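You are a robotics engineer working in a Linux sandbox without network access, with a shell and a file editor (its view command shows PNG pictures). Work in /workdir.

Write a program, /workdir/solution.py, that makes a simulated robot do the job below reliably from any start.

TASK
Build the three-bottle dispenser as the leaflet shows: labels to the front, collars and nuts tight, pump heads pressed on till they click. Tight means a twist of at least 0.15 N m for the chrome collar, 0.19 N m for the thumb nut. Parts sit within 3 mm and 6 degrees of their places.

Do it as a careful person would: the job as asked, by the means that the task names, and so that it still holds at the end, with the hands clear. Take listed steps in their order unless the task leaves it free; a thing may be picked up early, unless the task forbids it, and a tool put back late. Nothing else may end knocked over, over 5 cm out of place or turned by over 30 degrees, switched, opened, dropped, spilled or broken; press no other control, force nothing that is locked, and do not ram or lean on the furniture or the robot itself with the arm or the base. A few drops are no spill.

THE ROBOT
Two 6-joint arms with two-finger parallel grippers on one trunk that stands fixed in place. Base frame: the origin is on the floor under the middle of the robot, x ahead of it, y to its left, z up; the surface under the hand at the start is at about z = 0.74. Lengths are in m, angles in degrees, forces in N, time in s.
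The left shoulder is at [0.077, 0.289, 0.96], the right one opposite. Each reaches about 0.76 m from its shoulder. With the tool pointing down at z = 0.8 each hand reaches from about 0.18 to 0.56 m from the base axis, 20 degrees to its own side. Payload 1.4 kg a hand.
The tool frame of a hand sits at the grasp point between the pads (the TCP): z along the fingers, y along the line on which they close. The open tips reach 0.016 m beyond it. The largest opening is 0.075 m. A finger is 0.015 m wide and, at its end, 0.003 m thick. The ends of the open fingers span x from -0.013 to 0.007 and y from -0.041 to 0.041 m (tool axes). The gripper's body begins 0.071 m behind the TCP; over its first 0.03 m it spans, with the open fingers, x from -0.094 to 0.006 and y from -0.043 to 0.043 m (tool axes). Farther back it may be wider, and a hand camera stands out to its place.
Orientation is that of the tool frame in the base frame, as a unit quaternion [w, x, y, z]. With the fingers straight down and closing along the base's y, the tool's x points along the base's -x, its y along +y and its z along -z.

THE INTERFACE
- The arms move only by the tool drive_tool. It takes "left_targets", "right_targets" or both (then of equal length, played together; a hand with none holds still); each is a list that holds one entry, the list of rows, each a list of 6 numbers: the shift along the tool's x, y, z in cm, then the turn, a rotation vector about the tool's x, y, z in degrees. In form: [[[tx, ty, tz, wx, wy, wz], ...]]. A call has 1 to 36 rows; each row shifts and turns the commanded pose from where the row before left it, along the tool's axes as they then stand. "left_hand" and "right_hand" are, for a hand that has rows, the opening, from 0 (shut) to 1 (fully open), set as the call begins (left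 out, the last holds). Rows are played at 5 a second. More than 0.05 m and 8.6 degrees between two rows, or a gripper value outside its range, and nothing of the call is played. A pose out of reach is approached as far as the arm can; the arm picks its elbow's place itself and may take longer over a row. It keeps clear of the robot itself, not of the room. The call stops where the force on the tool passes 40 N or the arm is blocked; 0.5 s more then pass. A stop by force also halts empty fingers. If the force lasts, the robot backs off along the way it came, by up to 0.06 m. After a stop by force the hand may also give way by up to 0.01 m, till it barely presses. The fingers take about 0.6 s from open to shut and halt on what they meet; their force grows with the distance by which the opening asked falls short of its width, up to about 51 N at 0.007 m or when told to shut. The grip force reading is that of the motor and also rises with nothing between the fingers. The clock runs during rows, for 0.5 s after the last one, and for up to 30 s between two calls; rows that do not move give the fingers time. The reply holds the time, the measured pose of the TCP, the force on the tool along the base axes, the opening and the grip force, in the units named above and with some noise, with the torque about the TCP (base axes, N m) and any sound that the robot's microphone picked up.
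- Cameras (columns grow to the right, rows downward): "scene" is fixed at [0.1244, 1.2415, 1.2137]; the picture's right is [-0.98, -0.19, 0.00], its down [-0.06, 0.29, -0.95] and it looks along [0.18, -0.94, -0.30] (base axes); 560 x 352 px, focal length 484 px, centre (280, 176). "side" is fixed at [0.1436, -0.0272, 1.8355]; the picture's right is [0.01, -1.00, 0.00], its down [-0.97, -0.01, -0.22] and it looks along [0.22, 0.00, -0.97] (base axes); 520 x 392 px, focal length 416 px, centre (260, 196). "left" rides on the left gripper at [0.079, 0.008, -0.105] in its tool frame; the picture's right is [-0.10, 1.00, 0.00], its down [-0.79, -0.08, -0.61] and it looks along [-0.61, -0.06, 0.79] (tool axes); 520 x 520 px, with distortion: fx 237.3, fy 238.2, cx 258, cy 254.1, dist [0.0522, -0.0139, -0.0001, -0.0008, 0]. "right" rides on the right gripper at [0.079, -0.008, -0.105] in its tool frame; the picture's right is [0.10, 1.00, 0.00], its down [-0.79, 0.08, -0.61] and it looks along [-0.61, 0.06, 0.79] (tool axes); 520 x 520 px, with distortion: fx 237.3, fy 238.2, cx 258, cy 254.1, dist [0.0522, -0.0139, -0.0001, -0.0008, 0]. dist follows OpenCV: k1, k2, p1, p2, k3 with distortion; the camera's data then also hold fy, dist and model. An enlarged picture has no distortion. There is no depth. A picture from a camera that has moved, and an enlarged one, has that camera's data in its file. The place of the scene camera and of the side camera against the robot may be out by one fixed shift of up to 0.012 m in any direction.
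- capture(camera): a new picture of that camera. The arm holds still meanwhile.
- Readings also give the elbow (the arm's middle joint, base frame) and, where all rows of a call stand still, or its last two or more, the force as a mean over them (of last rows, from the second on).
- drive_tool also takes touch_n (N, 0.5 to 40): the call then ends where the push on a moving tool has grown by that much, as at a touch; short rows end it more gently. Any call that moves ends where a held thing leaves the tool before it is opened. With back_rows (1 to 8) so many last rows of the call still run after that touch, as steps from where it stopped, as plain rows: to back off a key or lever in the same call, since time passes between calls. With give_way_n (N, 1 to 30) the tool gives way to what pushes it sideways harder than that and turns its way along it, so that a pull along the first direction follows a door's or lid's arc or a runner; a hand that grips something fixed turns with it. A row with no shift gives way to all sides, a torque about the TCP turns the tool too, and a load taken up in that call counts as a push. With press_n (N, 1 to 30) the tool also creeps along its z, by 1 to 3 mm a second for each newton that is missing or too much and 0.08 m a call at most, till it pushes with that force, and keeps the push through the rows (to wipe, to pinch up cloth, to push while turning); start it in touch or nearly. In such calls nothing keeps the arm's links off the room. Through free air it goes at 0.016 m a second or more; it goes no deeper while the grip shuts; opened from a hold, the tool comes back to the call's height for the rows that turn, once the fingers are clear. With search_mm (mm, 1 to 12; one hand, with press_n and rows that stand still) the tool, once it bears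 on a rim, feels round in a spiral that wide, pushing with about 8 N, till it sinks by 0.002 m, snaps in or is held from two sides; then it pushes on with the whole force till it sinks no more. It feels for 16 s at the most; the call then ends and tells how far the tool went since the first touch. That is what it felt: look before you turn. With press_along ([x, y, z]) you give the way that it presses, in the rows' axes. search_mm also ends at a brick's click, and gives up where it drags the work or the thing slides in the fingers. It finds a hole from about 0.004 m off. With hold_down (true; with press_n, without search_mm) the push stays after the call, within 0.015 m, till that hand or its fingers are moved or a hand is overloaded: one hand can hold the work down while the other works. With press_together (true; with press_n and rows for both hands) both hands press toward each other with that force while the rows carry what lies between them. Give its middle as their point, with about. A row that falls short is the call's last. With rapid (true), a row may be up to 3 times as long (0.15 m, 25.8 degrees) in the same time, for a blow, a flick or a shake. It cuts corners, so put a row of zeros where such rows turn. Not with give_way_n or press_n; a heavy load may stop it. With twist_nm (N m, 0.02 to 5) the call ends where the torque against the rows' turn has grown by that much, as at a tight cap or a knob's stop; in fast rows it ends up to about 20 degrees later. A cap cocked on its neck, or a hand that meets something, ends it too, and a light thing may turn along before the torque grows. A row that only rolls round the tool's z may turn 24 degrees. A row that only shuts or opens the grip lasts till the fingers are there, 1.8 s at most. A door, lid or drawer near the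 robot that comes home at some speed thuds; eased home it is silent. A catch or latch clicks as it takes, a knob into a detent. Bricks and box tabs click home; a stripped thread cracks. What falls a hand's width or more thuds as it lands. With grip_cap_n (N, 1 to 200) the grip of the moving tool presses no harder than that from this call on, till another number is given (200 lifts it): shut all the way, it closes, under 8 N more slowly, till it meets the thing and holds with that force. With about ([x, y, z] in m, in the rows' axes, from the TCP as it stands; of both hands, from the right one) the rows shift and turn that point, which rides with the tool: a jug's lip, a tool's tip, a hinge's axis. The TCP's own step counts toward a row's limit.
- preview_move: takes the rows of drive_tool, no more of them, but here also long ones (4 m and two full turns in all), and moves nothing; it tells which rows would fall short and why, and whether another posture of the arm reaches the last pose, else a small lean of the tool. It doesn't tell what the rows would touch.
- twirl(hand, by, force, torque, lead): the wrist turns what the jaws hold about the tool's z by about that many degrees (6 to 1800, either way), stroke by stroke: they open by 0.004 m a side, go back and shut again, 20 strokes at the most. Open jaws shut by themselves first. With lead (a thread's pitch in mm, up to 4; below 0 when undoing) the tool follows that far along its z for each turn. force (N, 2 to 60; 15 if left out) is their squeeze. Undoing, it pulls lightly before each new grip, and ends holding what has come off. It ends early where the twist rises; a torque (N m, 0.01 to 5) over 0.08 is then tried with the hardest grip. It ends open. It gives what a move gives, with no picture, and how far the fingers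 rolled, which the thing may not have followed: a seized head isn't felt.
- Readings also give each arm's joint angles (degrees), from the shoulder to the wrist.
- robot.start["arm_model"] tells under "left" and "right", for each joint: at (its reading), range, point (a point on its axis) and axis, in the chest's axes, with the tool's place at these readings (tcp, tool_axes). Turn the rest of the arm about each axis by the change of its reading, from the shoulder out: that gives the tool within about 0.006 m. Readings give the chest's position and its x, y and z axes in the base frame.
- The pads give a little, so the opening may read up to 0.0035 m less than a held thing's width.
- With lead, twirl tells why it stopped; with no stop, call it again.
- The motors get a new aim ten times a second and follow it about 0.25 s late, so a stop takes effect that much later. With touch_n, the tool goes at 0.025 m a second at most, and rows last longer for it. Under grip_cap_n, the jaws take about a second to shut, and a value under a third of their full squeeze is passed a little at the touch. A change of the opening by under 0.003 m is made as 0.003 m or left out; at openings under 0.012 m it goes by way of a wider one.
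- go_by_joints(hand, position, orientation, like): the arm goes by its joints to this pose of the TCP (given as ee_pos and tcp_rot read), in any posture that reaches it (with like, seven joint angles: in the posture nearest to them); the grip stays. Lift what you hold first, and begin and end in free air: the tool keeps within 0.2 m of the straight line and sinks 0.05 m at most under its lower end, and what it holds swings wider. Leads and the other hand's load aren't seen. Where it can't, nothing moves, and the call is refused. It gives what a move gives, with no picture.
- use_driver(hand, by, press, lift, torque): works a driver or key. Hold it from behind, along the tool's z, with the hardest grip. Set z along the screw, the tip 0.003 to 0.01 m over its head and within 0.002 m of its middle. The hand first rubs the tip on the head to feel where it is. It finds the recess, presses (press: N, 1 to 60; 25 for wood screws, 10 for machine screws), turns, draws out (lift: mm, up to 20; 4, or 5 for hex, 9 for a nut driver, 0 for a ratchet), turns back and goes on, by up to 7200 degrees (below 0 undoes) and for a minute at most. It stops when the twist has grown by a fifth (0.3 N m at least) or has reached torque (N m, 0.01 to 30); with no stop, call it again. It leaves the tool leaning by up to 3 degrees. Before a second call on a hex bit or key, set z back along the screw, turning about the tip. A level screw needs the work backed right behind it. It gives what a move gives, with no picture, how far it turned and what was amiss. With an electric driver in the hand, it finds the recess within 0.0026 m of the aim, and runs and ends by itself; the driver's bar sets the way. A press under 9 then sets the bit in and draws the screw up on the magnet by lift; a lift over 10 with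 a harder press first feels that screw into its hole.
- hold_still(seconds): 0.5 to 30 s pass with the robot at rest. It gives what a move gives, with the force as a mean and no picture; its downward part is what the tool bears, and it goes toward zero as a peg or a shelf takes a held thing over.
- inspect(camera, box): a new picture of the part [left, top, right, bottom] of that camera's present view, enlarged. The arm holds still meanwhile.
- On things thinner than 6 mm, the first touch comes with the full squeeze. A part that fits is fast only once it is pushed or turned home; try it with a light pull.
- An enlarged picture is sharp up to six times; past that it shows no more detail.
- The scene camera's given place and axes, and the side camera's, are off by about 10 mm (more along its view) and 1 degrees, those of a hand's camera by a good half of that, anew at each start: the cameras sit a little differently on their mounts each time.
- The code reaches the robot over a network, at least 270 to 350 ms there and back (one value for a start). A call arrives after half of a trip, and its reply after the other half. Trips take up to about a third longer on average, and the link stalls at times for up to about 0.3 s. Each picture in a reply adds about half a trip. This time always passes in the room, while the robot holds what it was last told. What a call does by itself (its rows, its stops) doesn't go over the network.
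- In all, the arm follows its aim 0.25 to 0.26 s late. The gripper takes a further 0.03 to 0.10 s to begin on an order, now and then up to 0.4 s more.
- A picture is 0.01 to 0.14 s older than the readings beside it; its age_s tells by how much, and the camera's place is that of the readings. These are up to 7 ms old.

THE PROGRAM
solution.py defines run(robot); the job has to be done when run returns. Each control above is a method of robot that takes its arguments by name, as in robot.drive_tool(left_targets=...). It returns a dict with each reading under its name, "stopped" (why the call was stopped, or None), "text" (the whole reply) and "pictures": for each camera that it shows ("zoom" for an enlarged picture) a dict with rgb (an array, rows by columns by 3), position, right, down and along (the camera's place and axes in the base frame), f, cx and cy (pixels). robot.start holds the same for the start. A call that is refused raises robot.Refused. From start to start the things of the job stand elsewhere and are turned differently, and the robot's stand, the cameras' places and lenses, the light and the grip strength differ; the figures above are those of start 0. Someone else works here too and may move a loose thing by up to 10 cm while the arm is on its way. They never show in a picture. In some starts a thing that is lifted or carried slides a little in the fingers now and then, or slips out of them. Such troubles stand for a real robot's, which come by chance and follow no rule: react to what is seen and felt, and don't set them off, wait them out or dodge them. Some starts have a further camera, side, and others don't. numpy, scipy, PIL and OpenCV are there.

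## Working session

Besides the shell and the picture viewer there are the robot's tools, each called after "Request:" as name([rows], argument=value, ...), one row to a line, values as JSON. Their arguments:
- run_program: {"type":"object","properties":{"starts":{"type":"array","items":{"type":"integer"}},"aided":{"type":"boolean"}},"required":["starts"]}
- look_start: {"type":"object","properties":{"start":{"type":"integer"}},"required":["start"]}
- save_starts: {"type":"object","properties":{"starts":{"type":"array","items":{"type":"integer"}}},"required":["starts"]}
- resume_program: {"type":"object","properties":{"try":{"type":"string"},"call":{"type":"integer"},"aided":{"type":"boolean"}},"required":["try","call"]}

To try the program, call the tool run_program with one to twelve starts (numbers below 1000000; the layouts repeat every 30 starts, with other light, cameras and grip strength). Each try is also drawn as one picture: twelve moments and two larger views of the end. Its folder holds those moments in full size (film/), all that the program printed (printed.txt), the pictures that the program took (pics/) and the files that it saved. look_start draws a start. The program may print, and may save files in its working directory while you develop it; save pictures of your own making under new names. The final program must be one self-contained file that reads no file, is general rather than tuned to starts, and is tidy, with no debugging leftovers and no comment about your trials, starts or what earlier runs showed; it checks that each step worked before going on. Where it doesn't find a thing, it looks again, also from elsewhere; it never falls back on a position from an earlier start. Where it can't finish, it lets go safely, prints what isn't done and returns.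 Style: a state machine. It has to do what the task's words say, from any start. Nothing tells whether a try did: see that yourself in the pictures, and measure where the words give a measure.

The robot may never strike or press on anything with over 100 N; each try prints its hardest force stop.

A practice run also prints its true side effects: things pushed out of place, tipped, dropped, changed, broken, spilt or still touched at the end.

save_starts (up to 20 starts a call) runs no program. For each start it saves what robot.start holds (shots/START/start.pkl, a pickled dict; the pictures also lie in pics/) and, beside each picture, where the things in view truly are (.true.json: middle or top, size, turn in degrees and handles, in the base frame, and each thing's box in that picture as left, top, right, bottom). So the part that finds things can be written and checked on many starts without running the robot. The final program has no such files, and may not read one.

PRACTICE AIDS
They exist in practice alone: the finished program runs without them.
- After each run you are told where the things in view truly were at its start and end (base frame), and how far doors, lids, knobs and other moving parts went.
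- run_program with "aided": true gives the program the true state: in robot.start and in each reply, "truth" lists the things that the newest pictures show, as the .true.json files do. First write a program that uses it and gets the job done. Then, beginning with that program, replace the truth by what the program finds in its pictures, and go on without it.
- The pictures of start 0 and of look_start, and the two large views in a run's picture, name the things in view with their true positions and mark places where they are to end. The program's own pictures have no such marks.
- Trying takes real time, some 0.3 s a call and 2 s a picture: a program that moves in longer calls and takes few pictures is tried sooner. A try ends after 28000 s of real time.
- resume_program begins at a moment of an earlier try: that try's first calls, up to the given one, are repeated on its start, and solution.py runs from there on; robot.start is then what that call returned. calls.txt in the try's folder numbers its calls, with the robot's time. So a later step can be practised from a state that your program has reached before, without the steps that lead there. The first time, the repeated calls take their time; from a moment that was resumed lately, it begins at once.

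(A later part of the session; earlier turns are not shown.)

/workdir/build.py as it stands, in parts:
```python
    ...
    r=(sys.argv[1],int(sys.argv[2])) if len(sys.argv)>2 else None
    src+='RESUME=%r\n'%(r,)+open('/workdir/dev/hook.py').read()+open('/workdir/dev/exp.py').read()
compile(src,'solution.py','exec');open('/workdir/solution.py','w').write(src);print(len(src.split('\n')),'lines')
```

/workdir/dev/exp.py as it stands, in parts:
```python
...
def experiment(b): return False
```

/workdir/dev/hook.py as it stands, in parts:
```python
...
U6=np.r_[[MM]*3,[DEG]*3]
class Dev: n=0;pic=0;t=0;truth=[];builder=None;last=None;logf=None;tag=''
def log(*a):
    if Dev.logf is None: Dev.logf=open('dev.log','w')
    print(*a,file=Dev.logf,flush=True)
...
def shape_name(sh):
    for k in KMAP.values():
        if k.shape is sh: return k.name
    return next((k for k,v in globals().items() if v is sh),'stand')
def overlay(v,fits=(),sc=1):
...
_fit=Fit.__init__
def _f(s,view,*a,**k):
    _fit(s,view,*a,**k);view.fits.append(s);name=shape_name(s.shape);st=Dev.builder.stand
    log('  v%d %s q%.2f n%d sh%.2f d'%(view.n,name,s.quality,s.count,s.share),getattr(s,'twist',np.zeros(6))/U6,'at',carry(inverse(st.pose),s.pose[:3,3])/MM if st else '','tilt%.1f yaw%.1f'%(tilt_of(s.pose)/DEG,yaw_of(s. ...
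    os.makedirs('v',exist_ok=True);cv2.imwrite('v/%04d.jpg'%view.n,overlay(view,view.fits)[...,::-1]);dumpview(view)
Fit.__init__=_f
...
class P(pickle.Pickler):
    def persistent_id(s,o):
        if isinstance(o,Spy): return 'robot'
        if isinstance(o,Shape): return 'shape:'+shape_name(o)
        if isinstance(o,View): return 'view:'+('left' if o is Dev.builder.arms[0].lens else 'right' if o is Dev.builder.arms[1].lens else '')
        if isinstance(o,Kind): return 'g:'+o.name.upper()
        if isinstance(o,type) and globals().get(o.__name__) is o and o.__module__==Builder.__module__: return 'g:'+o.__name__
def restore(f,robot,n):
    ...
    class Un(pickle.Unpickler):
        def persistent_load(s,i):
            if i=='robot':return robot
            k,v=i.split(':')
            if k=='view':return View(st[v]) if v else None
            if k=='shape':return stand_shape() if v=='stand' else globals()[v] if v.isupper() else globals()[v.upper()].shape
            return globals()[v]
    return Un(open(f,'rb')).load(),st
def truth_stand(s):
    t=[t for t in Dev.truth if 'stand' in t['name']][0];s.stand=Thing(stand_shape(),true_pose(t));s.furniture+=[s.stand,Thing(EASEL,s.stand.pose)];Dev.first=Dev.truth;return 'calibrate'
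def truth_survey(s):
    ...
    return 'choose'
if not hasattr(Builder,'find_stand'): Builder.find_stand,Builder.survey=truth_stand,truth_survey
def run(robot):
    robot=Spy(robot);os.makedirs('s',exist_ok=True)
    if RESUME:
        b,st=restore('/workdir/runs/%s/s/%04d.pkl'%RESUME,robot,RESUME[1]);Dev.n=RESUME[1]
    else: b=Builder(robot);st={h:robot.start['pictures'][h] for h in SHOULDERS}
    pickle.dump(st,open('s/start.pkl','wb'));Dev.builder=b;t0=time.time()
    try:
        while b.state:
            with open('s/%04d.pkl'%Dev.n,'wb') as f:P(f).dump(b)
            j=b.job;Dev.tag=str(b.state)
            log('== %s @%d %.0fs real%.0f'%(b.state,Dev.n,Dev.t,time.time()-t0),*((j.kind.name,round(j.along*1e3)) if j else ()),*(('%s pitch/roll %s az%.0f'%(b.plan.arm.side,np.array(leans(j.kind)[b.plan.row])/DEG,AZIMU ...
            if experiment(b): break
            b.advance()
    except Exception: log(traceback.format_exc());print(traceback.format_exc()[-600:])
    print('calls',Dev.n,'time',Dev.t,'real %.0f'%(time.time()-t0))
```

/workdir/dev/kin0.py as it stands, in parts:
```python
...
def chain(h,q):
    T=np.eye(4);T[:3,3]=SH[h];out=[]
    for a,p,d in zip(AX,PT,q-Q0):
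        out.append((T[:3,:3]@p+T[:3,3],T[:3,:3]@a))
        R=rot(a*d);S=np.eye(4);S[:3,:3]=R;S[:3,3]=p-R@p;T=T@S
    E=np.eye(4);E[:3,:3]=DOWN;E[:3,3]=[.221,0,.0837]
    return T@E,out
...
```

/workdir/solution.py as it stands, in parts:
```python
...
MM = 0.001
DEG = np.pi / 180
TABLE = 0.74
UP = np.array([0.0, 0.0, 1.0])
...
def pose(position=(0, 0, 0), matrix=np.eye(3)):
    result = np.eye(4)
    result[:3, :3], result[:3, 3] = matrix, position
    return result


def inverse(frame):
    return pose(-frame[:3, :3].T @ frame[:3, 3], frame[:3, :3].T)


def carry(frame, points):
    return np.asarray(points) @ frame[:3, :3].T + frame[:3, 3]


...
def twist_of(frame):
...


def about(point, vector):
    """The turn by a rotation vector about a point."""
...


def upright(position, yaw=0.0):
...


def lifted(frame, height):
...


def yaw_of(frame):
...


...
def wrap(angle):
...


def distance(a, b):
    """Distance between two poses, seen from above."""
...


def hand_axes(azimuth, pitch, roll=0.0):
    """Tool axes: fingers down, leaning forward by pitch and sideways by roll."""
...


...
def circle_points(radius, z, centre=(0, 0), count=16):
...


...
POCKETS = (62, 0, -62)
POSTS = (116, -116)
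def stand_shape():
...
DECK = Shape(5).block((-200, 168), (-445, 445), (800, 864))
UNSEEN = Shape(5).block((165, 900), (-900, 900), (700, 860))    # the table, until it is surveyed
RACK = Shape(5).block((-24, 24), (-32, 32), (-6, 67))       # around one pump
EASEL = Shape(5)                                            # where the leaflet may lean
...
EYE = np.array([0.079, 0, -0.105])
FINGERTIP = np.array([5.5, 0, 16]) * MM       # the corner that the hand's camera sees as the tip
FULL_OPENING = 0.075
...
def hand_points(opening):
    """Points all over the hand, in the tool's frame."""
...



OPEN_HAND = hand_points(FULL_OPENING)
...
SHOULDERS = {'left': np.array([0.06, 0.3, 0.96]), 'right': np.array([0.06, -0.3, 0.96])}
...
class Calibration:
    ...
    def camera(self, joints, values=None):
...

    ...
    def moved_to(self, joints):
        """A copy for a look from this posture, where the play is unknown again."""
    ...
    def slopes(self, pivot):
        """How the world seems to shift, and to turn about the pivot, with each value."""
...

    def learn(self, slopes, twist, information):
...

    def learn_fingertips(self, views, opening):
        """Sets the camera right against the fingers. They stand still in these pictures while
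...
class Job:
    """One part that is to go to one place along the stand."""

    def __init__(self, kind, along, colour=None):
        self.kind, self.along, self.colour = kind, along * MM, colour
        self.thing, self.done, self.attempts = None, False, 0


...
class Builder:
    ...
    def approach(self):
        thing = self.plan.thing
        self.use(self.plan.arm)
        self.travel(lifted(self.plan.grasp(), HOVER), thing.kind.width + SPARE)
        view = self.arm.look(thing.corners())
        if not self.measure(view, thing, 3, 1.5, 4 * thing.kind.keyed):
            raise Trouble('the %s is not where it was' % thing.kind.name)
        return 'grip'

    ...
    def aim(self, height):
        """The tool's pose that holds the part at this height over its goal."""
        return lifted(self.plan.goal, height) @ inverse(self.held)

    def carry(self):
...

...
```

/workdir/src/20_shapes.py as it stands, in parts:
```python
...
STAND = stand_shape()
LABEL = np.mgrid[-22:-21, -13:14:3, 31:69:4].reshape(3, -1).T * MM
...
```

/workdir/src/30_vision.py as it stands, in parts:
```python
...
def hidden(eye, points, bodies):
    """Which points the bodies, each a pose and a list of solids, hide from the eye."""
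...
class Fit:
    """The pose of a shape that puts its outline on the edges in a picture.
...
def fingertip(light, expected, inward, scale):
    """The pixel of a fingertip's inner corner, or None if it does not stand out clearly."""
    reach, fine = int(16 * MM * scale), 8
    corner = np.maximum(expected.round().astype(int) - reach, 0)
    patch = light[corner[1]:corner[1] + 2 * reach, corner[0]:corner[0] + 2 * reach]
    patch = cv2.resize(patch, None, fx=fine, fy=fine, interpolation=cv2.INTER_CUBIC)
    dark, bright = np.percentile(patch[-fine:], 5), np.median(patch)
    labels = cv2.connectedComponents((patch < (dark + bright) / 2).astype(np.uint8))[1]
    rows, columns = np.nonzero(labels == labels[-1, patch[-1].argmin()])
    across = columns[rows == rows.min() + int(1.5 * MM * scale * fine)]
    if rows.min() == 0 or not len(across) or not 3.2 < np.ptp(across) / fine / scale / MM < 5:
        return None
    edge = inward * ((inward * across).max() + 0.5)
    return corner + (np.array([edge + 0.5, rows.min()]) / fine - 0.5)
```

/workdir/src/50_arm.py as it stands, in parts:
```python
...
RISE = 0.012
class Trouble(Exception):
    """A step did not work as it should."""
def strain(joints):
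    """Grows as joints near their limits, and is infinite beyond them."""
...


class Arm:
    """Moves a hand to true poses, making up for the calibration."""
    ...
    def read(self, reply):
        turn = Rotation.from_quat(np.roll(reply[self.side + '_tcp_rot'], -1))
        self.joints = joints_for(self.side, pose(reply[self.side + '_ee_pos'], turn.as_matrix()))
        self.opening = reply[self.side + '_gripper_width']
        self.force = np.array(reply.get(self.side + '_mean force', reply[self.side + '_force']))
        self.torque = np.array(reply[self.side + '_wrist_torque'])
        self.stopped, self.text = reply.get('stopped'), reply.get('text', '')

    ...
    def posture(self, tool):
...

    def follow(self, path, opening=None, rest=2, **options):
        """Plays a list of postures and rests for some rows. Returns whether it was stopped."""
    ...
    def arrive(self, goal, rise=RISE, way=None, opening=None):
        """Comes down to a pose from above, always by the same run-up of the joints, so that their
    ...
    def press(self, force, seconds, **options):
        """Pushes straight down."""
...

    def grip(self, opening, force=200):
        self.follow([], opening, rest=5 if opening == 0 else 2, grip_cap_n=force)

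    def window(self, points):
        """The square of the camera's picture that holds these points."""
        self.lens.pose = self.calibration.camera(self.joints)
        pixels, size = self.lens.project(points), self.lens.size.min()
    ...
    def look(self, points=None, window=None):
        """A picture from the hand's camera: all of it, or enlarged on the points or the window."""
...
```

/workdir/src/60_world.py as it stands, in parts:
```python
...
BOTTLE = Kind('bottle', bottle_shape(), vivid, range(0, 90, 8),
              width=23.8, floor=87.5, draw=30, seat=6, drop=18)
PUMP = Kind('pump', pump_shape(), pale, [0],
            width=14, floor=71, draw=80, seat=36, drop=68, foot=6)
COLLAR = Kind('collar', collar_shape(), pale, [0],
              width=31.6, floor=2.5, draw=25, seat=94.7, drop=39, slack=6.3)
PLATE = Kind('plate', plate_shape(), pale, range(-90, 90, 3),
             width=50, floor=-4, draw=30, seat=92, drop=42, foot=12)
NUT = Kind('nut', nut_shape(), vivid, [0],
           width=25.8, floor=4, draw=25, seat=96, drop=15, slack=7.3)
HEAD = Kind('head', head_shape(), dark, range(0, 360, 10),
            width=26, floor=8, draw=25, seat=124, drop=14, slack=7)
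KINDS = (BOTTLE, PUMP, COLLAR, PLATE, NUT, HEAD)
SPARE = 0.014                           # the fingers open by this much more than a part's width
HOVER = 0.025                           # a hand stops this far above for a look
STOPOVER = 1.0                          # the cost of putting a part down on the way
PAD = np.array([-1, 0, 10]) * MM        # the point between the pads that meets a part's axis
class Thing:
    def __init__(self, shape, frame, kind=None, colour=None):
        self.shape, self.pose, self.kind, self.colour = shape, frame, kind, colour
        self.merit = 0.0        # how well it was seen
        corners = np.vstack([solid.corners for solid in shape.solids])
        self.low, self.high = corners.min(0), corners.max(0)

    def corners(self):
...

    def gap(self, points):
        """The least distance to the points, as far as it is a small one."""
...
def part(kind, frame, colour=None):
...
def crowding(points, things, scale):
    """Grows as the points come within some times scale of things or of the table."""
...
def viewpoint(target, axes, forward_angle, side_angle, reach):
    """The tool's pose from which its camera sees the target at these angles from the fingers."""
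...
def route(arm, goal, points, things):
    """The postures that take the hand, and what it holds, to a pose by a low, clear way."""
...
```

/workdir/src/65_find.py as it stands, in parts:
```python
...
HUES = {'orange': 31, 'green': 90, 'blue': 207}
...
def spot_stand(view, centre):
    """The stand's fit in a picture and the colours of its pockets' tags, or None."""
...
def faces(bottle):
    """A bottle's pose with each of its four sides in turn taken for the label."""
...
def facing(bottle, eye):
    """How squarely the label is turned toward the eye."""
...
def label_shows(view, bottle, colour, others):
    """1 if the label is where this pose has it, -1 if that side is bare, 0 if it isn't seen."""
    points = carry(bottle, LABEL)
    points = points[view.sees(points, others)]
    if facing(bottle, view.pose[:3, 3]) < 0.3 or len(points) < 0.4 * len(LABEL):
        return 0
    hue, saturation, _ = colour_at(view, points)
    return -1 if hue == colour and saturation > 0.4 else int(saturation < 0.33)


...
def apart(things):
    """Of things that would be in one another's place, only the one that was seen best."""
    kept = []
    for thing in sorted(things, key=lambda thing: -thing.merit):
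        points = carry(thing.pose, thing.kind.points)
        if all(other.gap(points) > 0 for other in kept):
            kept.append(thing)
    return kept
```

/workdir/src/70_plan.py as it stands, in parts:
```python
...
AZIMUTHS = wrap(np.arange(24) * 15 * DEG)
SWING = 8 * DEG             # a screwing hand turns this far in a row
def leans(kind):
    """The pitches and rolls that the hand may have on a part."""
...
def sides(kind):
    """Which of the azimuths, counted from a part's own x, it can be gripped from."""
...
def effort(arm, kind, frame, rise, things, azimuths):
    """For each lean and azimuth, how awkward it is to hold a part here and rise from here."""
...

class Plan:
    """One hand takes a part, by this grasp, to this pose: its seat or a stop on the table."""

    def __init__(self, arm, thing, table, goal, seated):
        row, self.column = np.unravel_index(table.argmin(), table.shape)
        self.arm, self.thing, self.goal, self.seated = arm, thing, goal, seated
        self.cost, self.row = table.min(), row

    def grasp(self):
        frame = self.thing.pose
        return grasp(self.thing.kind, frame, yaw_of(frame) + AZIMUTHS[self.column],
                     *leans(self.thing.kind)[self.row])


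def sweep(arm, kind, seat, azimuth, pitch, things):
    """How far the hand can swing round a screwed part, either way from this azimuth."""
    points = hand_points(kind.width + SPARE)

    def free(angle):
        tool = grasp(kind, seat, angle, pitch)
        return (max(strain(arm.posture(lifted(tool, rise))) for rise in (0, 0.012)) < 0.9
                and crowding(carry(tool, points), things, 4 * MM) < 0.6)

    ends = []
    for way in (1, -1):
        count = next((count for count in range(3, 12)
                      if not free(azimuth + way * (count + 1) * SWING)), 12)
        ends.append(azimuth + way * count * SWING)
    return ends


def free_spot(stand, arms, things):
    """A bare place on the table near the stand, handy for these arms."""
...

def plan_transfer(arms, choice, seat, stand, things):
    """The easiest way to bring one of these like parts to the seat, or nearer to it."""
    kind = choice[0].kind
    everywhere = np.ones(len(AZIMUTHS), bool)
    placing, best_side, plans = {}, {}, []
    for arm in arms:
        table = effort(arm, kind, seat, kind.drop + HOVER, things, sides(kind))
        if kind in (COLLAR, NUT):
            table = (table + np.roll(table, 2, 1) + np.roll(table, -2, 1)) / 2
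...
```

```bash
cd /workdir && python3 - <<'E'
p='/workdir/src/65_find.py';s=open(p).read()
s=s.replace("""    return -1 if hue == colour and saturation > 0.4 else int(saturation < 0.33)
""","""    tint = saturation - 0.15 * (hue == 'orange')        # white looks warm under lamps
    return -1 if hue == colour and tint > 0.28 else int(tint < 0.2)
""").replace("other.gap(points) > 0 for","other.gap(points) > 3 * MM for").replace("view.pose[:3, 3]) < 0.3 or","view.pose[:3, 3]) < 0.35 or")
open(p,'w').write(s)

p='/workdir/src/30_vision.py';s=open(p).read()
s=s.replace("(patch < (dark + bright) / 2)","(patch < 0.6 * dark + 0.4 * bright)");open(p,'w').write(s)

p='/workdir/src/50_arm.py';s=open(p).read()
s=s.replace("self.stopped, self.text = reply.get('stopped'), reply.get('text', '')","self.stopped, self.heard = reply.get('stopped'), str(reply.get('heard', ''))")
s=s.replace("        self.force = np.array(reply.get(self.side + '_mean force', reply[self.side + '_force']))\n","")
s=s.replace("""        self.follow([], opening, rest=5 if opening == 0 else 2, grip_cap_n=force)
""","""        self.follow([], opening, rest=5 if opening == 0 else 2, grip_cap_n=force)

    def holds(self, kind):
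        return -4 * MM < self.opening - kind.width < 2 * MM
""")
open(p,'w').write(s)

p='/workdir/src/60_world.py';s=open(p).read()
s=s.replace("""        self.merit = 0.0        # how well it was seen
""","""        self.merit = 0.0                    # how well it was seen
        self.label_known = kind is not BOTTLE
""")
s=s.rstrip('\n')+'''


def lookouts(arm, target, things, reach=0.3, pitch=40, seed=0):
    """Clear poses of the tool from which its camera sees the target."""
    random, found = np.random.default_rng(seed), []
    heading = np.arctan2(*(target - SHOULDERS[arm.side])[1::-1])
    for _ in range(300):
        azimuth, lean, roll, ahead, aside = random.uniform(
            (-85, 0, -15, 0, -15), (85, pitch, 15, 18, 15)) * DEG
        tool = viewpoint(target, hand_axes(heading + azimuth, lean, roll), ahead, aside,
                         reach + random.uniform(-0.04, 0.04))
        if (strain(arm.posture(tool)) < 0.7
                and crowding(carry(tool, OPEN_HAND), things, 10 * MM) < 0.2):
            found.append(tool)
    return found


def varied(arm, tools, count):
    """Some of these poses: a middling one, then those with the most unlike postures."""
    if not tools:
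        return []
    postures = np.array([arm.posture(tool) for tool in tools])
    chosen = [np.linalg.norm(postures - postures.mean(0), axis=1).argmin()]
    while len(chosen) < min(count, len(tools)):
        chosen.append(np.linalg.norm(postures[:, None] - postures[chosen], axis=2).min(1).argmax())
    return [tools[index] for index in chosen[:1] + sorted(chosen[1:], key=lambda i: postures[i, 5])]
'''
open(p,'w').write(s)

p='/workdir/src/70_plan.py';s=open(p).read()
a=s.index('class Plan:');b=s.index('def sweep')
s=s[:a]+'''class Plan:
    """One hand takes a part, by the best grasp in a table of efforts, to a goal: its seat on the
    stand or a stop on the way."""

    def __init__(self, arm, thing, table, goal, seated):
        self.row, self.column = np.unravel_index(table.argmin(), table.shape)
        self.arm, self.thing, self.cost = arm, thing, table.min()
        self.goal, self.seated = goal, seated
        self.origin = thing.pose        # where the part was taken from
        self.in_place = False           # whether it sits on its seat already and need not be lifted
        self.sighted = False            # whether the stand was seen from over the goal
        self.setbacks = 0

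    def grasp(self):
        frame = self.thing.pose
        return grasp(self.thing.kind, frame, yaw_of(frame) + AZIMUTHS[self.column],
                     *leans(self.thing.kind)[self.row])

    @property
    def drop(self):
        return self.thing.kind.drop if self.seated else self.thing.kind.draw

    @property
    def slack(self):
        return self.thing.kind.slack if self.seated else 0.0


'''+s[b:]
a=s.index('def plan_transfer')
s=s[:a]+'''def placing_effort(arm, kind, seat, things):
    table = effort(arm, kind, seat, kind.drop + HOVER, things, sides(kind))
    if kind in SCREWED:
        table = (table + np.roll(table, 2, 1) + np.roll(table, -2, 1)) / 2
    return table


def plan_in_place(arms, thing, seat, things):
    """The easiest way to take hold again of a part that sits on its seat."""
    kind = thing.kind
    if not kind.keyed:
        thing.pose = pose(thing.pose[:3, 3], seat[:3, :3])
    plans = [Plan(arm, thing, placing_effort(arm, kind, thing.pose, things), seat, True)
             for arm in arms]
    for plan in plans:
        plan.in_place = True
    return plans


def plan_transfer(arms, choice, seat, stand, things):
    """Ways to bring one of these like parts to the seat, or to a stop from where it is easier."""
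    kind = choice[0].kind
    everywhere = np.ones(len(AZIMUTHS), bool)
    placing, best_side, plans = {}, {}, []
    for arm in arms:
        table = placing_effort(arm, kind, seat, [thing for thing in things if thing not in choice])
        best_side[arm] = table.argmin(1)
        placing[arm] = table if kind.keyed else table.min(1, keepdims=True) * everywhere
    picking = {(arm, thing): effort(arm, kind, thing.pose, max(kind.draw, HOVER),
                                    [other for other in things if other is not thing], sides(kind))
               for arm in arms for thing in choice}
    for (arm, thing), table in picking.items():
        plan = Plan(arm, thing, table + placing[arm], seat, True)
        if not kind.keyed:
            turn = AZIMUTHS[best_side[arm][plan.row]] - AZIMUTHS[plan.column]
            plan.goal = seat @ upright((0, 0, 0), turn)
        plans.append(plan)
    (first, thing), table = min(picking.items(), key=lambda item: item[1].min())
    second = min(arms, key=lambda arm: placing[arm].min())
    least = table.min() + placing[second].min() + STOPOVER
    if kind not in (PUMP, PLATE) and least < min(plan.cost for plan in plans):
        spot = free_spot(stand, (first, second), things)
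        others = [other for other in things if other is not thing]
        there = {arm: effort(arm, kind, spot, kind.draw, others, everywhere)
                 for arm in {first, second}}
        for shift, turn in enumerate(AZIMUTHS):
            plan = Plan(first, thing, table + np.roll(there[first], -shift, 1),
                        spot @ upright((0, 0, 0), turn), False)
            plan.cost += STOPOVER + (np.roll(there[second], -shift, 1) + placing[second]).min()
            plans.append(plan)
    return plans
'''
open(p,'w').write(s)
p='/workdir/src/60_world.py';s=open(p).read()
s=s.replace("KINDS = (BOTTLE, PUMP, COLLAR, PLATE, NUT, HEAD)\n","KINDS = (BOTTLE, PUMP, COLLAR, PLATE, NUT, HEAD)\nSCREWED = {COLLAR: 3.2, NUT: 6.1}       # with the turns that they take\n");open(p,'w').write(s)
E
cat > src/75_bench.py <<'E'
# ------------------------------------------------------------------ looking and handling

class Bench:
    """What is known of the table, and the looks and moves that keep it up to date.

    The stand, where it was first seen, fixes the frame in which everything else is placed.
    """

    def __init__(self, robot):
        self.arms = [Arm(robot, side) for side in SHOULDERS]
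        self.arm = self.arms[0]         # the working arm
        self.deck, self.stand = Thing(DECK, np.eye(4)), None
        self.furniture = [self.deck, Thing(UNSEEN, np.eye(4))]
        self.loose, self.built = [], []
        self.load = None                # the part in the working hand
        self.held = None                # its pose in the tool's frame

    def things(self, *left_out):
        return [thing for thing in self.furniture + self.loose + self.built if thing not in left_out]

    def bodies(self, *left_out):
        """What may be in the way of a look."""
        return [(thing.pose, thing.shape.solids) for thing in self.things(*left_out)
                if thing.shape not in (UNSEEN, EASEL)]

    def park(self, arm):
        outward = np.sign(SHOULDERS[arm.side][1])
        rest = pose((0.3, 0.46 * outward, 0.99), hand_axes(0.5 * outward, 0))
        if distance(arm.tool, rest) > 0.02:
            self.arm = arm
            self.travel(rest, FULL_OPENING)

    def use(self, arm):
        """Makes this the working arm, and takes the other out of its way."""
        self.park(next(other for other in self.arms if other is not arm))
        self.arm = arm

    def travel(self, goal, opening=None):
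        points = hand_points(max(self.arm.opening, opening or 0))
        if self.load:
            points = np.vstack([points, carry(self.held, self.load.kind.points)])
        way = route(self.arm, lifted(goal, RISE), points, self.things(self.load))
        self.arm.arrive(goal, way=way, opening=opening)

    def tour(self, target, count, **options):
        """Takes the open hand to one lookout on the target after another."""
        for tool in varied(self.arm, lookouts(self.arm, target, self.things(), **options), count):
            self.travel(tool, FULL_OPENING)
            yield tool

    def look_for_stand(self):
        """Searches the table for the stand. Returns its fit and the colours of its pockets."""
        for x, y in ((0.45, 0), (0.45, 0.15), (0.45, -0.15), (0.33, 0), (0.57, 0)):
            target = np.array([x, y, TABLE])
            for _ in self.tour(target, 3, reach=0.38, pitch=20):
                found = spot_stand(self.arm.look(), target)
                if found:
                    return found
        raise Trouble('the stand is nowhere to be seen')

    def sight_stand(self):
        """Sets the working arm's calibration right by a look at the stand, if it is in sight."""
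        arm, view, stand = self.arm, self.arm.look(), self.stand
        self.follow_load()
        trial = arm.calibration.moved_to(arm.joints)
        slopes, view.pose = trial.slopes(stand.pose[:3, 3]), trial.camera(arm.joints)
        spread = np.linalg.cholesky(slopes @ trial.covariance @ slopes.T)
        fit = Fit(view, STAND, stand.pose, spread, self.bodies(stand))
        if fit.quality < 0.6 or fit.count < 40:
            return False
        trial.learn(slopes, fit.twist, fit.information)
        arm.calibration = trial
        self.follow_load()
        return True

    def look_over(self, centre, kinds):
        """Takes note of the loose parts that the working hand sees round a point of the table."""
        view = self.arm.look(centre + circle_points(0.14, 0.02))
        fixed = [thing for thing in self.things(*self.loose) if thing.shape not in (UNSEEN, RACK)]
        found = [thing for thing in spot_parts(view, centre, kinds, self.bodies(*self.loose))
                 if all(other.gap(carry(thing.pose, thing.kind.points)) > 0 for other in fixed)]
        self.loose = apart(self.loose + found)

    def measure(self, view, thing, shift, rise, turn=0.0, tilt=0.0):
        """Fits a thing anew; it may be off by so many millimetres and degrees."""
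        spread = np.array([shift * MM, shift * MM, rise * MM,
                           tilt * DEG, tilt * DEG, turn * DEG * thing.kind.keyed])
        fit = Fit(view, thing.shape, thing.pose, spread, self.bodies(thing))
        if fit.quality > 0.6:
            thing.pose = fit.pose
        return fit.quality > 0.6

    def follow_load(self):
        if self.load:
            self.load.pose = self.arm.tool @ self.held

    def check_load(self, *also):
        """Makes sure that the part is in the fingers, and measures how it sits there. Returns
        the picture, which also shows the given points."""
        load = self.load
        if not self.arm.holds(load.kind):
            raise Trouble('the %s is not in the fingers' % load.kind.name)
        self.follow_load()
        view = self.arm.look(np.vstack([load.corners(), *also]))
        self.follow_load()
        tool = self.arm.tool
        spread = np.kron(np.eye(2), tool[:3, :3]) * np.r_[
            np.array([1.5, 0.5, 1.5]) * MM, np.array([0.7, 3, 1.5]) * DEG]
        fit = Fit(view, load.shape, load.pose, spread, self.bodies(load), carry(tool, PAD))
        if fit.quality > 0.6:
            self.held, load.pose = inverse(tool) @ fit.pose, fit.pose
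        return view

    def let_go(self, width):
        """Opens the fingers a little wider than this, and takes the hand straight up."""
        self.load = None
        self.arm.grip(width + 0.01)
        self.arm.move(lifted(self.arm.tool, 0.04), stride=0.01)
E
cat > src/80_job.py <<'E'
# ------------------------------------------------------------------------- state machine

TIGHT = 0.4             # N m, well over what collars and nuts need and well under what they bear
MOST_TROUBLES = 20
MOST_TRIES = 7          # at any one job


class Job:
    """One part that is to go to one place along the stand."""

    def __init__(self, kind, along, colour=None):
        self.kind, self.along, self.colour = kind, along * MM, colour
        self.thing, self.tries = None, 0        # the thing is set once the job is done

    def takes(self, thing):
        return thing.kind is self.kind and thing.colour == self.colour

    def __str__(self):
        return '%s at %d mm' % (self.kind.name, round(self.along / MM))


def leaflet(colours):
    """The jobs in their order, for pockets with tags of these colours."""
    steps = ((PUMP, POCKETS), (COLLAR, POCKETS), (PLATE, [0]), (NUT, POSTS), (HEAD, POCKETS))
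    return ([Job(BOTTLE, along, colour) for along, colour in zip(POCKETS, colours)]
            + [Job(kind, along) for kind, places in steps for along in places])


class Builder(Bench):
    """Each state is a method that does one step, checks it and returns the next state's name.
    A step that goes wrong raises Trouble, which leads to recover."""

    def __init__(self, robot):
        super().__init__(robot)
        self.robot, self.state, self.troubles = robot, 'find_stand', 0
        self.jobs, self.job, self.plan = leaflet(HUES), None, None
        self.calibrated = []            # the arms that are
        self.lost = None                # where the part that went missing was last known to be
        self.strokes = 0                # how many more the part that is being screwed may take

    def advance(self):
        try:
            self.state = getattr(self, self.state)()
        except (Trouble, self.robot.Refused) as trouble:
            print('%s: %s' % (self.state, trouble))
            self.troubles += 1
            if self.state in ('give_up', 'finish'):
                self.state = 'finish' if self.state == 'give_up' else None
            else:
                self.state = 'recover' if self.troubles < MOST_TROUBLES else 'give_up'

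    def open_jobs(self):
        return [job for job in self.jobs if not job.thing]

    def missing(self):
        """The kinds of which too few loose parts are known."""
        jobs = self.open_jobs()
        return {job.kind for job in jobs if sum(map(job.takes, self.loose))
                < sum(other.kind is job.kind and other.colour == job.colour for other in jobs)}

    def seat(self, job):
        return self.stand.pose @ pose((0, job.along, job.kind.seat))

    def aim(self, height):
        """The tool's pose that holds the part at this height over its goal."""
        return lifted(self.plan.goal, height) @ inverse(self.held)

    # Getting to know the table

    def find_stand(self):
        """Finds the stand with the camera of an arm that is not calibrated yet."""
        self.use(next(arm for arm in self.arms if arm not in self.calibrated))
        fit, colours = self.look_for_stand()
        if self.stand is None:
            self.stand = Thing(STAND, upright((*fit.pose[:2, 3], TABLE), yaw_of(fit.pose)))
            self.furniture += [self.stand, Thing(EASEL, self.stand.pose)]
            self.jobs = leaflet(colours)
        centre = pose(self.stand.pose[:3, 3])
        trial = self.arm.calibration.moved_to(self.arm.joints)
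        trial.learn(trial.slopes(centre[:3, 3]),
                    twist_of(inverse(centre) @ fit.pose @ inverse(self.stand.pose) @ centre),
                    np.diag(np.repeat([2 * MM, 0.5 * DEG], 3) ** -2))
        self.arm.calibration = trial
        return 'calibrate'

    def calibrate(self):
        """Sights the stand from many postures, and the fingertips against it."""
        arm, views, sightings = self.arm, [], 0
        window = arm.window(carry(arm.tool, FINGERTIP + [(0, -0.05, 0), (0, 0.05, 0)]))
        for seed in range(3):
            for _ in self.tour(carry(self.stand.pose, UP * 0.03), 7, seed=seed):
                sightings += self.sight_stand()
                views.append(arm.look(window=window))
            if sightings >= 6 and arm.calibration.learn_fingertips(views, arm.opening):
                self.calibrated.append(arm)
                return 'find_stand' if len(self.calibrated) < len(self.arms) else 'survey'
        raise Trouble('the %s arm could not be calibrated' % arm.side)

    def tiles(self, shift=0.0):
        return [carry(self.stand.pose, (x, y + shift, 0))
                for y in (-0.4, -0.2, 0, 0.2, 0.4) for x in (-0.11, 0.08)]

    def survey(self):
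        """Looks over the whole table, tile by tile."""
        left, right = (carry(arm.calibration.seat(arm.calibration.values), SHOULDERS[arm.side])
                       for arm in self.arms)
        self.deck.pose = (upright((left + right) / 2, np.arctan2(*(left - right)[1::-1]) - np.pi / 2)
                          @ pose(-(SHOULDERS['left'] + SHOULDERS['right']) / 2))
        for centre in self.tiles():
            self.use(self.arms[int(centre[1] < 0)])
            for _ in self.tour(centre, 1, reach=0.32, pitch=20):
                self.look_over(centre, KINDS)
        return 'search'

    def search(self):
        """Looks for parts that are missing: near where one was lost, then anywhere."""
        lost, self.lost = self.lost, None
        near = [] if lost is None else [np.r_[lost[:2, 3], TABLE]]
        rounds = near + self.tiles(0.1) + self.tiles(-0.1)
        for centre in sorted(rounds, key=lambda centre: np.linalg.norm(centre - rounds[0])):
            if not self.missing():
                break
            self.use(self.arms[int(centre[1] < 0)])
            for _ in self.tour(centre, 3 if centre is rounds[0] else 2, reach=0.3, pitch=25):
                self.look_over(centre, {job.kind for job in self.open_jobs()})
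                if not self.missing():
                    break
        if not any(thing.shape is RACK for thing in self.furniture):
            self.furniture = [thing for thing in self.furniture if thing.shape is not UNSEEN] + [
                Thing(RACK, thing.pose) for thing in self.loose if thing.kind is PUMP]
        return 'choose'

    def choose(self):
        """Takes up the next job, and plans which hand is to bring which part, and how."""
        self.plan = None
        if not self.open_jobs():
            return 'finish'
        job = self.job = self.open_jobs()[0]
        seat, choice = self.seat(job), list(filter(job.takes, self.loose))
        if not choice or job.tries >= MOST_TRIES:
            return 'give_up'
        if not choice[0].label_known:
            return 'read_label'
        job.tries += 1
        choice = [thing for thing in choice if distance(thing.pose, seat) < 0.02] or choice
        off = carry(inverse(seat), choice[0].pose[:3, 3])
        if job.kind.slack and np.hypot(*off[:2]) < 3 * MM and off[2] < job.kind.slack + 2 * MM:
            plans = plan_in_place(self.arms, choice[0], seat, self.things(choice[0]))
        else:
            plans = plan_transfer(self.arms, choice, seat, self.stand, self.things())
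        plan = min(plans, key=lambda plan: plan.cost)
        if plan.cost >= 100:
            raise Trouble('there is no way to bring the %s' % job)
        self.plan = plan
        return 'approach'

    def read_label(self):
        """Looks at a bottle's sides until the label is seen, or three bare ones."""
        bottle = next(filter(self.job.takes, self.loose))
        self.use(self.arms[int(bottle.pose[1, 3] < 0)])
        bodies, votes, tried = self.bodies(bottle), np.zeros(4), np.zeros(4)
        tools = lookouts(self.arm, carry(bottle.pose, UP * 0.05), self.things(), 0.24, 45)

        def prospect(tool):
            eye = carry(tool, EYE)
            return sum(np.clip(facing(face, eye) - 0.35, 0, 0.25) / (1 + tries) ** 2
                       * (1 - hidden(eye, carry(face, LABEL[::7]), bodies).mean())
                       for face, vote, tries in zip(faces(bottle.pose), votes, tried) if not vote)

        while tools and tried.sum() < 12:
            tools.sort(key=prospect)
            self.travel(tools.pop(), FULL_OPENING)
            view = self.arm.look(bottle.corners())
            shown = [facing(face, view.pose[:3, 3]) for face in faces(bottle.pose)]
            probe = part(BOTTLE, faces(bottle.pose)[np.argmin(shown)])
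            tried += np.array(shown) >= min(max(shown), 0.35)
            self.loose.remove(bottle)
            seen = self.measure(view, probe, 3, 3, 3)
            self.loose.append(bottle)
            if not seen:
                break
            bottle.pose = faces(probe.pose)[-np.argmin(shown)]
            votes += [label_shows(view, face, bottle.colour, bodies) for face in faces(bottle.pose)]
            if np.sum(votes > 0) == 1 or np.sum(votes < 0) == 3:
                bottle.pose, bottle.label_known = faces(bottle.pose)[votes.argmax()], True
                return 'choose'
        self.loose.remove(bottle)
        self.lost = bottle.pose
        raise Trouble('the label of the %s bottle was not found' % bottle.colour)

    # Fetching a part

    def approach(self):
        thing = self.plan.thing
        self.use(self.plan.arm)
        self.travel(lifted(self.plan.grasp(), HOVER), thing.kind.width + SPARE)
        if not self.measure(self.arm.look(thing.corners()), thing, 3, 3, 4):
            raise Trouble('the %s is not where it was' % thing.kind.name)
        return 'grip'

    def grip(self):
        plan, thing, arm = self.plan, self.plan.thing, self.arm
        arm.arrive(plan.grasp(), HOVER + RISE)
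        self.measure(arm.look(thing.corners()), thing, 1.5, 1, 2)
        if np.linalg.norm(arm.tool[:3, 3] - plan.grasp()[:3, 3]) > 1.5 * MM:
            arm.arrive(plan.grasp(), HOVER)
        arm.grip(0)
        if not arm.holds(thing.kind):
            raise Trouble('the fingers missed the %s' % thing.kind.name)
        held = inverse(arm.tool) @ thing.pose
        self.load, self.held = thing, pose((0, -carry(held, UP * thing.kind.floor)[1], 0)) @ held
        plan.origin = thing.pose
        return 'insert' if plan.in_place else 'lift'

    def lift(self):
        self.arm.move(lifted(self.arm.tool, self.load.kind.draw), stride=0.008)
        self.check_load()
        return 'bring'

    def bring(self):
        """Takes the part over its goal, with a stop short of it if it may hide the stand."""
        plan = self.plan
        if plan.seated and (self.load.kind is PLATE or plan.setbacks):
            self.travel(pose(-0.085 * self.stand.pose[:3, 0]) @ self.aim(plan.drop + 0.008))
            plan.sighted = self.sight_stand()
            self.check_load()
        self.travel(self.aim(plan.drop + 0.008))
        return 'align'

    def align(self):
        """Lines the part up over its goal, and over the part that it goes onto."""
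        plan, load, job = self.plan, self.load, self.job
        below = next((other for other in self.jobs if plan.seated and other.along == job.along
                      and other.kind is {PUMP: BOTTLE, COLLAR: PUMP, HEAD: PUMP}.get(job.kind)), None)
        for _ in range(5):
            if plan.seated and load.kind is not PLATE:
                plan.sighted |= self.sight_stand()
            if plan.seated and not plan.sighted:
                raise Trouble('the stand is not where it was')
            view = self.check_load(carry(plan.goal, UP * (plan.drop - 0.021)))
            if below:
                below.thing.pose = self.seat(below)
                self.measure(view, below.thing, 1, 0.3, 1)
                plan.goal = pose((*(below.thing.pose - plan.goal)[:2, 3], 0)) @ plan.goal
            miss = twist_of(inverse(plan.goal) @ load.pose)
            if np.hypot(*miss[:2]) < 0.8 * MM and np.abs(miss[3:]).max() < 1 * DEG:
                break
            self.arm.arrive(self.aim(plan.drop + 0.004))
        return 'insert'

    # Fitting it

    def insert(self):
        """Lowers the part until it rests. If it catches on the way, the hand feels for the hole."""
        arm, plan, load = self.arm, self.plan, self.load
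        rest = plan.goal[2, 3] + plan.slack
        self.follow_load()
        for _ in range(6):
            before = load.pose[2, 3]
            arm.press(4, 2 + max(before - rest, 0) / 0.014)
            self.check_load()
            if load.pose[2, 3] < rest + (1.8 if plan.seated else 3) * MM:
                return ('release' if not plan.slack else 'click' if load.kind is HEAD else 'unhand')
            if load.pose[2, 3] > before - 1 * MM:
                arm.press(8, 1, search_mm=4)
                self.follow_load()
        raise Trouble('the %s does not go down' % load.kind.name)

    def unhand(self):
        """From here on the part is on its thread, and the hand only turns it."""
        plan, kind = self.plan, self.job.kind
        plan.pitch, plan.middle = leans(kind)[plan.row][0], self.arm.azimuth
        plan.first, plan.last = sweep(self.arm, kind, plan.goal, plan.middle, plan.pitch,
                                      self.things(plan.thing))
        plan.thing.pose = lifted(plan.goal, plan.thing.pose[2, 3] - plan.goal[2, 3])
        self.strokes = int(1.3 * SCREWED[kind] * 2 * np.pi / (plan.first - plan.last)) + 5
        self.load = None
        return 'screw'

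    def swing(self, end, sink=0.0):
        """The postures that take the hand round the part's axis, to this azimuth."""
        arm, plan = self.arm, self.plan
        start = plan.middle + wrap(arm.azimuth - plan.middle)
        place = lifted(plan.goal, plan.thing.pose[2, 3] - plan.goal[2, 3] - sink)
        return [arm.posture(grasp(plan.thing.kind, place, azimuth, plan.pitch))
                for azimuth in np.linspace(start, end, int(abs(end - start) / SWING) + 2)]

    def swing_back(self):
        """Opens the fingers, turns them back, and sees how far down the part is."""
        arm, thing = self.arm, self.plan.thing
        arm.follow([arm.aim] * 2 + self.swing(self.plan.first), thing.kind.width + 0.012, rest=1)
        self.measure(arm.look(thing.corners()), thing, 2, 2)
        thing.pose = lifted(self.plan.goal, thing.pose[2, 3] - self.plan.goal[2, 3])

    def screw(self):
        """One stroke, which ends early when the twist rises."""
        arm, kind = self.arm, self.job.kind
        self.strokes -= 1
        if self.strokes < 0:
            raise Trouble('the %s does not get tight' % kind.name)
        stopped = arm.follow([arm.aim] * 4 + self.swing(self.plan.last, 1.5 * MM), 0, rest=0,
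                             grip_cap_n=32, twist_nm=0.2)
        if not arm.holds(kind):
            raise Trouble('the fingers came off the %s' % kind.name)
        self.swing_back()
        return 'tighten' if stopped else 'screw'

    def tighten(self):
        """Turns on by small steps with the hardest grip, reading the twist at rest after each."""
        arm, plan = self.arm, self.plan
        azimuth = plan.first - 12 * DEG
        arm.follow(self.swing(azimuth))
        idle = arm.torque[2]
        arm.grip(0)
        for azimuth in np.arange(azimuth, plan.last, -5 * DEG)[1:15]:
            arm.follow(self.swing(azimuth)[-1:])
            if arm.holds(self.job.kind) and arm.torque[2] - idle > TIGHT:
                return 'release'
        self.swing_back()
        return 'screw'

    def click(self):
        """Presses a head harder and harder until it snaps on."""
        arm, plan = self.arm, self.plan
        miss = wrap(yaw_of(self.load.pose) - yaw_of(plan.goal))
        if abs(miss) > 2 * DEG:
            arm.move(about(self.load.pose[:3, 3], -UP * miss) @ arm.tool)
        for force in (20, 26, 30):
            arm.press(force, 2.5)
            snapped = 'snap' in arm.heard
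            self.check_load()
            if snapped or self.load.pose[2, 3] < plan.goal[2, 3] + 1 * MM:
                break
        arm.press(1, 2)
        return 'release'

    def release(self):
        self.let_go(self.plan.thing.kind.width)
        return 'verify'

    def verify(self):
        """Looks whether the part sits where it should, if need be from other sides."""
        plan, thing = self.plan, self.plan.thing
        for _ in itertools.chain([None], self.tour(thing.corners().mean(0), 2, reach=0.22)):
            thing.pose = plan.goal
            sighted = not plan.seated or self.sight_stand()
            view = self.arm.look(thing.corners())
            if not self.measure(view, thing, 1.5, 2, 2, 0.5):
                continue
            if not plan.seated:
                return 'choose'
            miss = twist_of(inverse(self.seat(self.job)) @ thing.pose)
            bare = thing.kind is BOTTLE and label_shows(
                view, thing.pose, thing.colour, self.bodies(thing)) < 0
            if (sighted and not bare and np.hypot(*miss[:2]) < 2.8 * MM and abs(miss[2]) < 2.2 * MM
                    and abs(miss[5]) * thing.kind.keyed < 4 * DEG):
                self.loose.remove(thing)
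                self.built.append(thing)
                self.job.thing, thing.pose = thing, self.seat(self.job)
                return 'choose'
        raise Trouble('the %s does not sit right' % thing.kind.name)

    # When something went wrong

    def recover(self):
        """With the part still in hand, tries again or puts it back. Else looks for it anew."""
        arm, plan = self.arm, self.plan
        arm.aim = arm.joints
        if self.load and arm.holds(self.load.kind) and not plan.in_place and plan.setbacks < 3:
            plan.setbacks += 1
            self.follow_load()
            arm.move(lifted(arm.tool, max(plan.goal[2, 3] + plan.drop - self.load.pose[2, 3], 0) + 0.01))
            if plan.setbacks > 1:
                plan.goal, plan.seated = plan.origin, False
            return 'bring'
        self.let_go(plan.thing.kind.width if plan else FULL_OPENING)
        if plan:
            self.plan, self.lost = None, plan.thing.pose
            self.loose.remove(plan.thing)
        if len(self.calibrated) < len(self.arms):
            return 'find_stand'
        return 'check_stand' if self.job else 'survey'

    def check_stand(self):
        """Follows the stand if it was moved, and looks whether the part is on its seat."""
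        job, seat = self.job, self.seat(self.job)
        self.use(min(self.arms, key=lambda arm: distance(seat, pose(SHOULDERS[arm.side]))))
        for _ in self.tour(carry(seat, UP * 0.01), 3, reach=0.25):
            if self.sight_stand():
                break
        else:
            found = self.look_for_stand()[0].pose
            move = upright((*found[:2, 3], TABLE), yaw_of(found)) @ inverse(self.stand.pose)
            for thing in [self.stand, *self.built]:
                thing.pose = move @ thing.pose
            return 'search'
        if self.lost is not None and distance(self.lost, seat) < 0.05:
            thing = part(job.kind, lifted(seat, job.kind.slack), job.colour)
            if self.measure(self.arm.look(thing.corners()), thing, 2, 5, 5, 2):
                thing.merit = np.inf
                self.loose.append(thing)
        return 'search'

    def give_up(self):
        """Sets down what the hand may hold, where it is."""
        if self.load:
            self.follow_load()
            self.arm.press(3, 2 + (self.load.pose[2, 3] - TABLE) / 0.012)
            self.let_go(self.load.kind.width)
        return 'finish'

    def finish(self):
        print('Not done: ' + ', '.join(map(str, self.open_jobs())) if self.open_jobs()
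              else 'The dispenser is built.')
        for arm in sorted(self.arms, key=lambda arm: arm is not self.arm):
            self.park(arm)
        return None


def run(robot):
    builder = Builder(robot)
    while builder.state:
        builder.advance()
E
python3 - <<'E'
p='/workdir/dev/hook.py';s=open(p).read()
a=s.index('def truth_stand');b=s.index('def run(robot)')
s=s[:a]+'''_spot=spot_parts
def spot_parts(view,*a):
    Dev.quiet=True
    try: r=_spot(view,*a)
    finally: Dev.quiet=False
    log('  v%d found'%view.n,[(t.kind.name,t.colour or '',round(t.merit),(t.pose[:2,3]/MM).round().tolist()) for t in r]);return r
_print=print
def print(*a,**k):
    _print(*a,**k)
    if 'file' not in k: log('!!',*a)
'''+s[b:]
s=s.replace("logf=None;tag=''","logf=None;tag='';quiet=False")
s=s.replace("_fit(s,view,*a,**k);view.fits.append(s);","_fit(s,view,*a,**k)\n    if Dev.quiet: return\n    view.fits.append(s);")
s=s.replace("return next((k for k,v in globals().items() if v is sh),'stand')","return next(k for k,v in globals().items() if v is sh)")
s=s.replace("stand_shape() if v=='stand' else globals()[v]","globals()[v]")
s=s.replace("if b.state=='approach' else ()))","if b.state=='approach' else ()))")
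s=s.replace("        if isinstance(o,Kind)","        if isinstance(o,Kind)")
open(p,'w').write(s)
open('/workdir/dev/exp.py','w').write("def experiment(b): return Dev.t>4000\n")
E
python3 build.py && python3 -m pyflakes solution.py 2>/dev/null | head
```

```text
1859 lines
```

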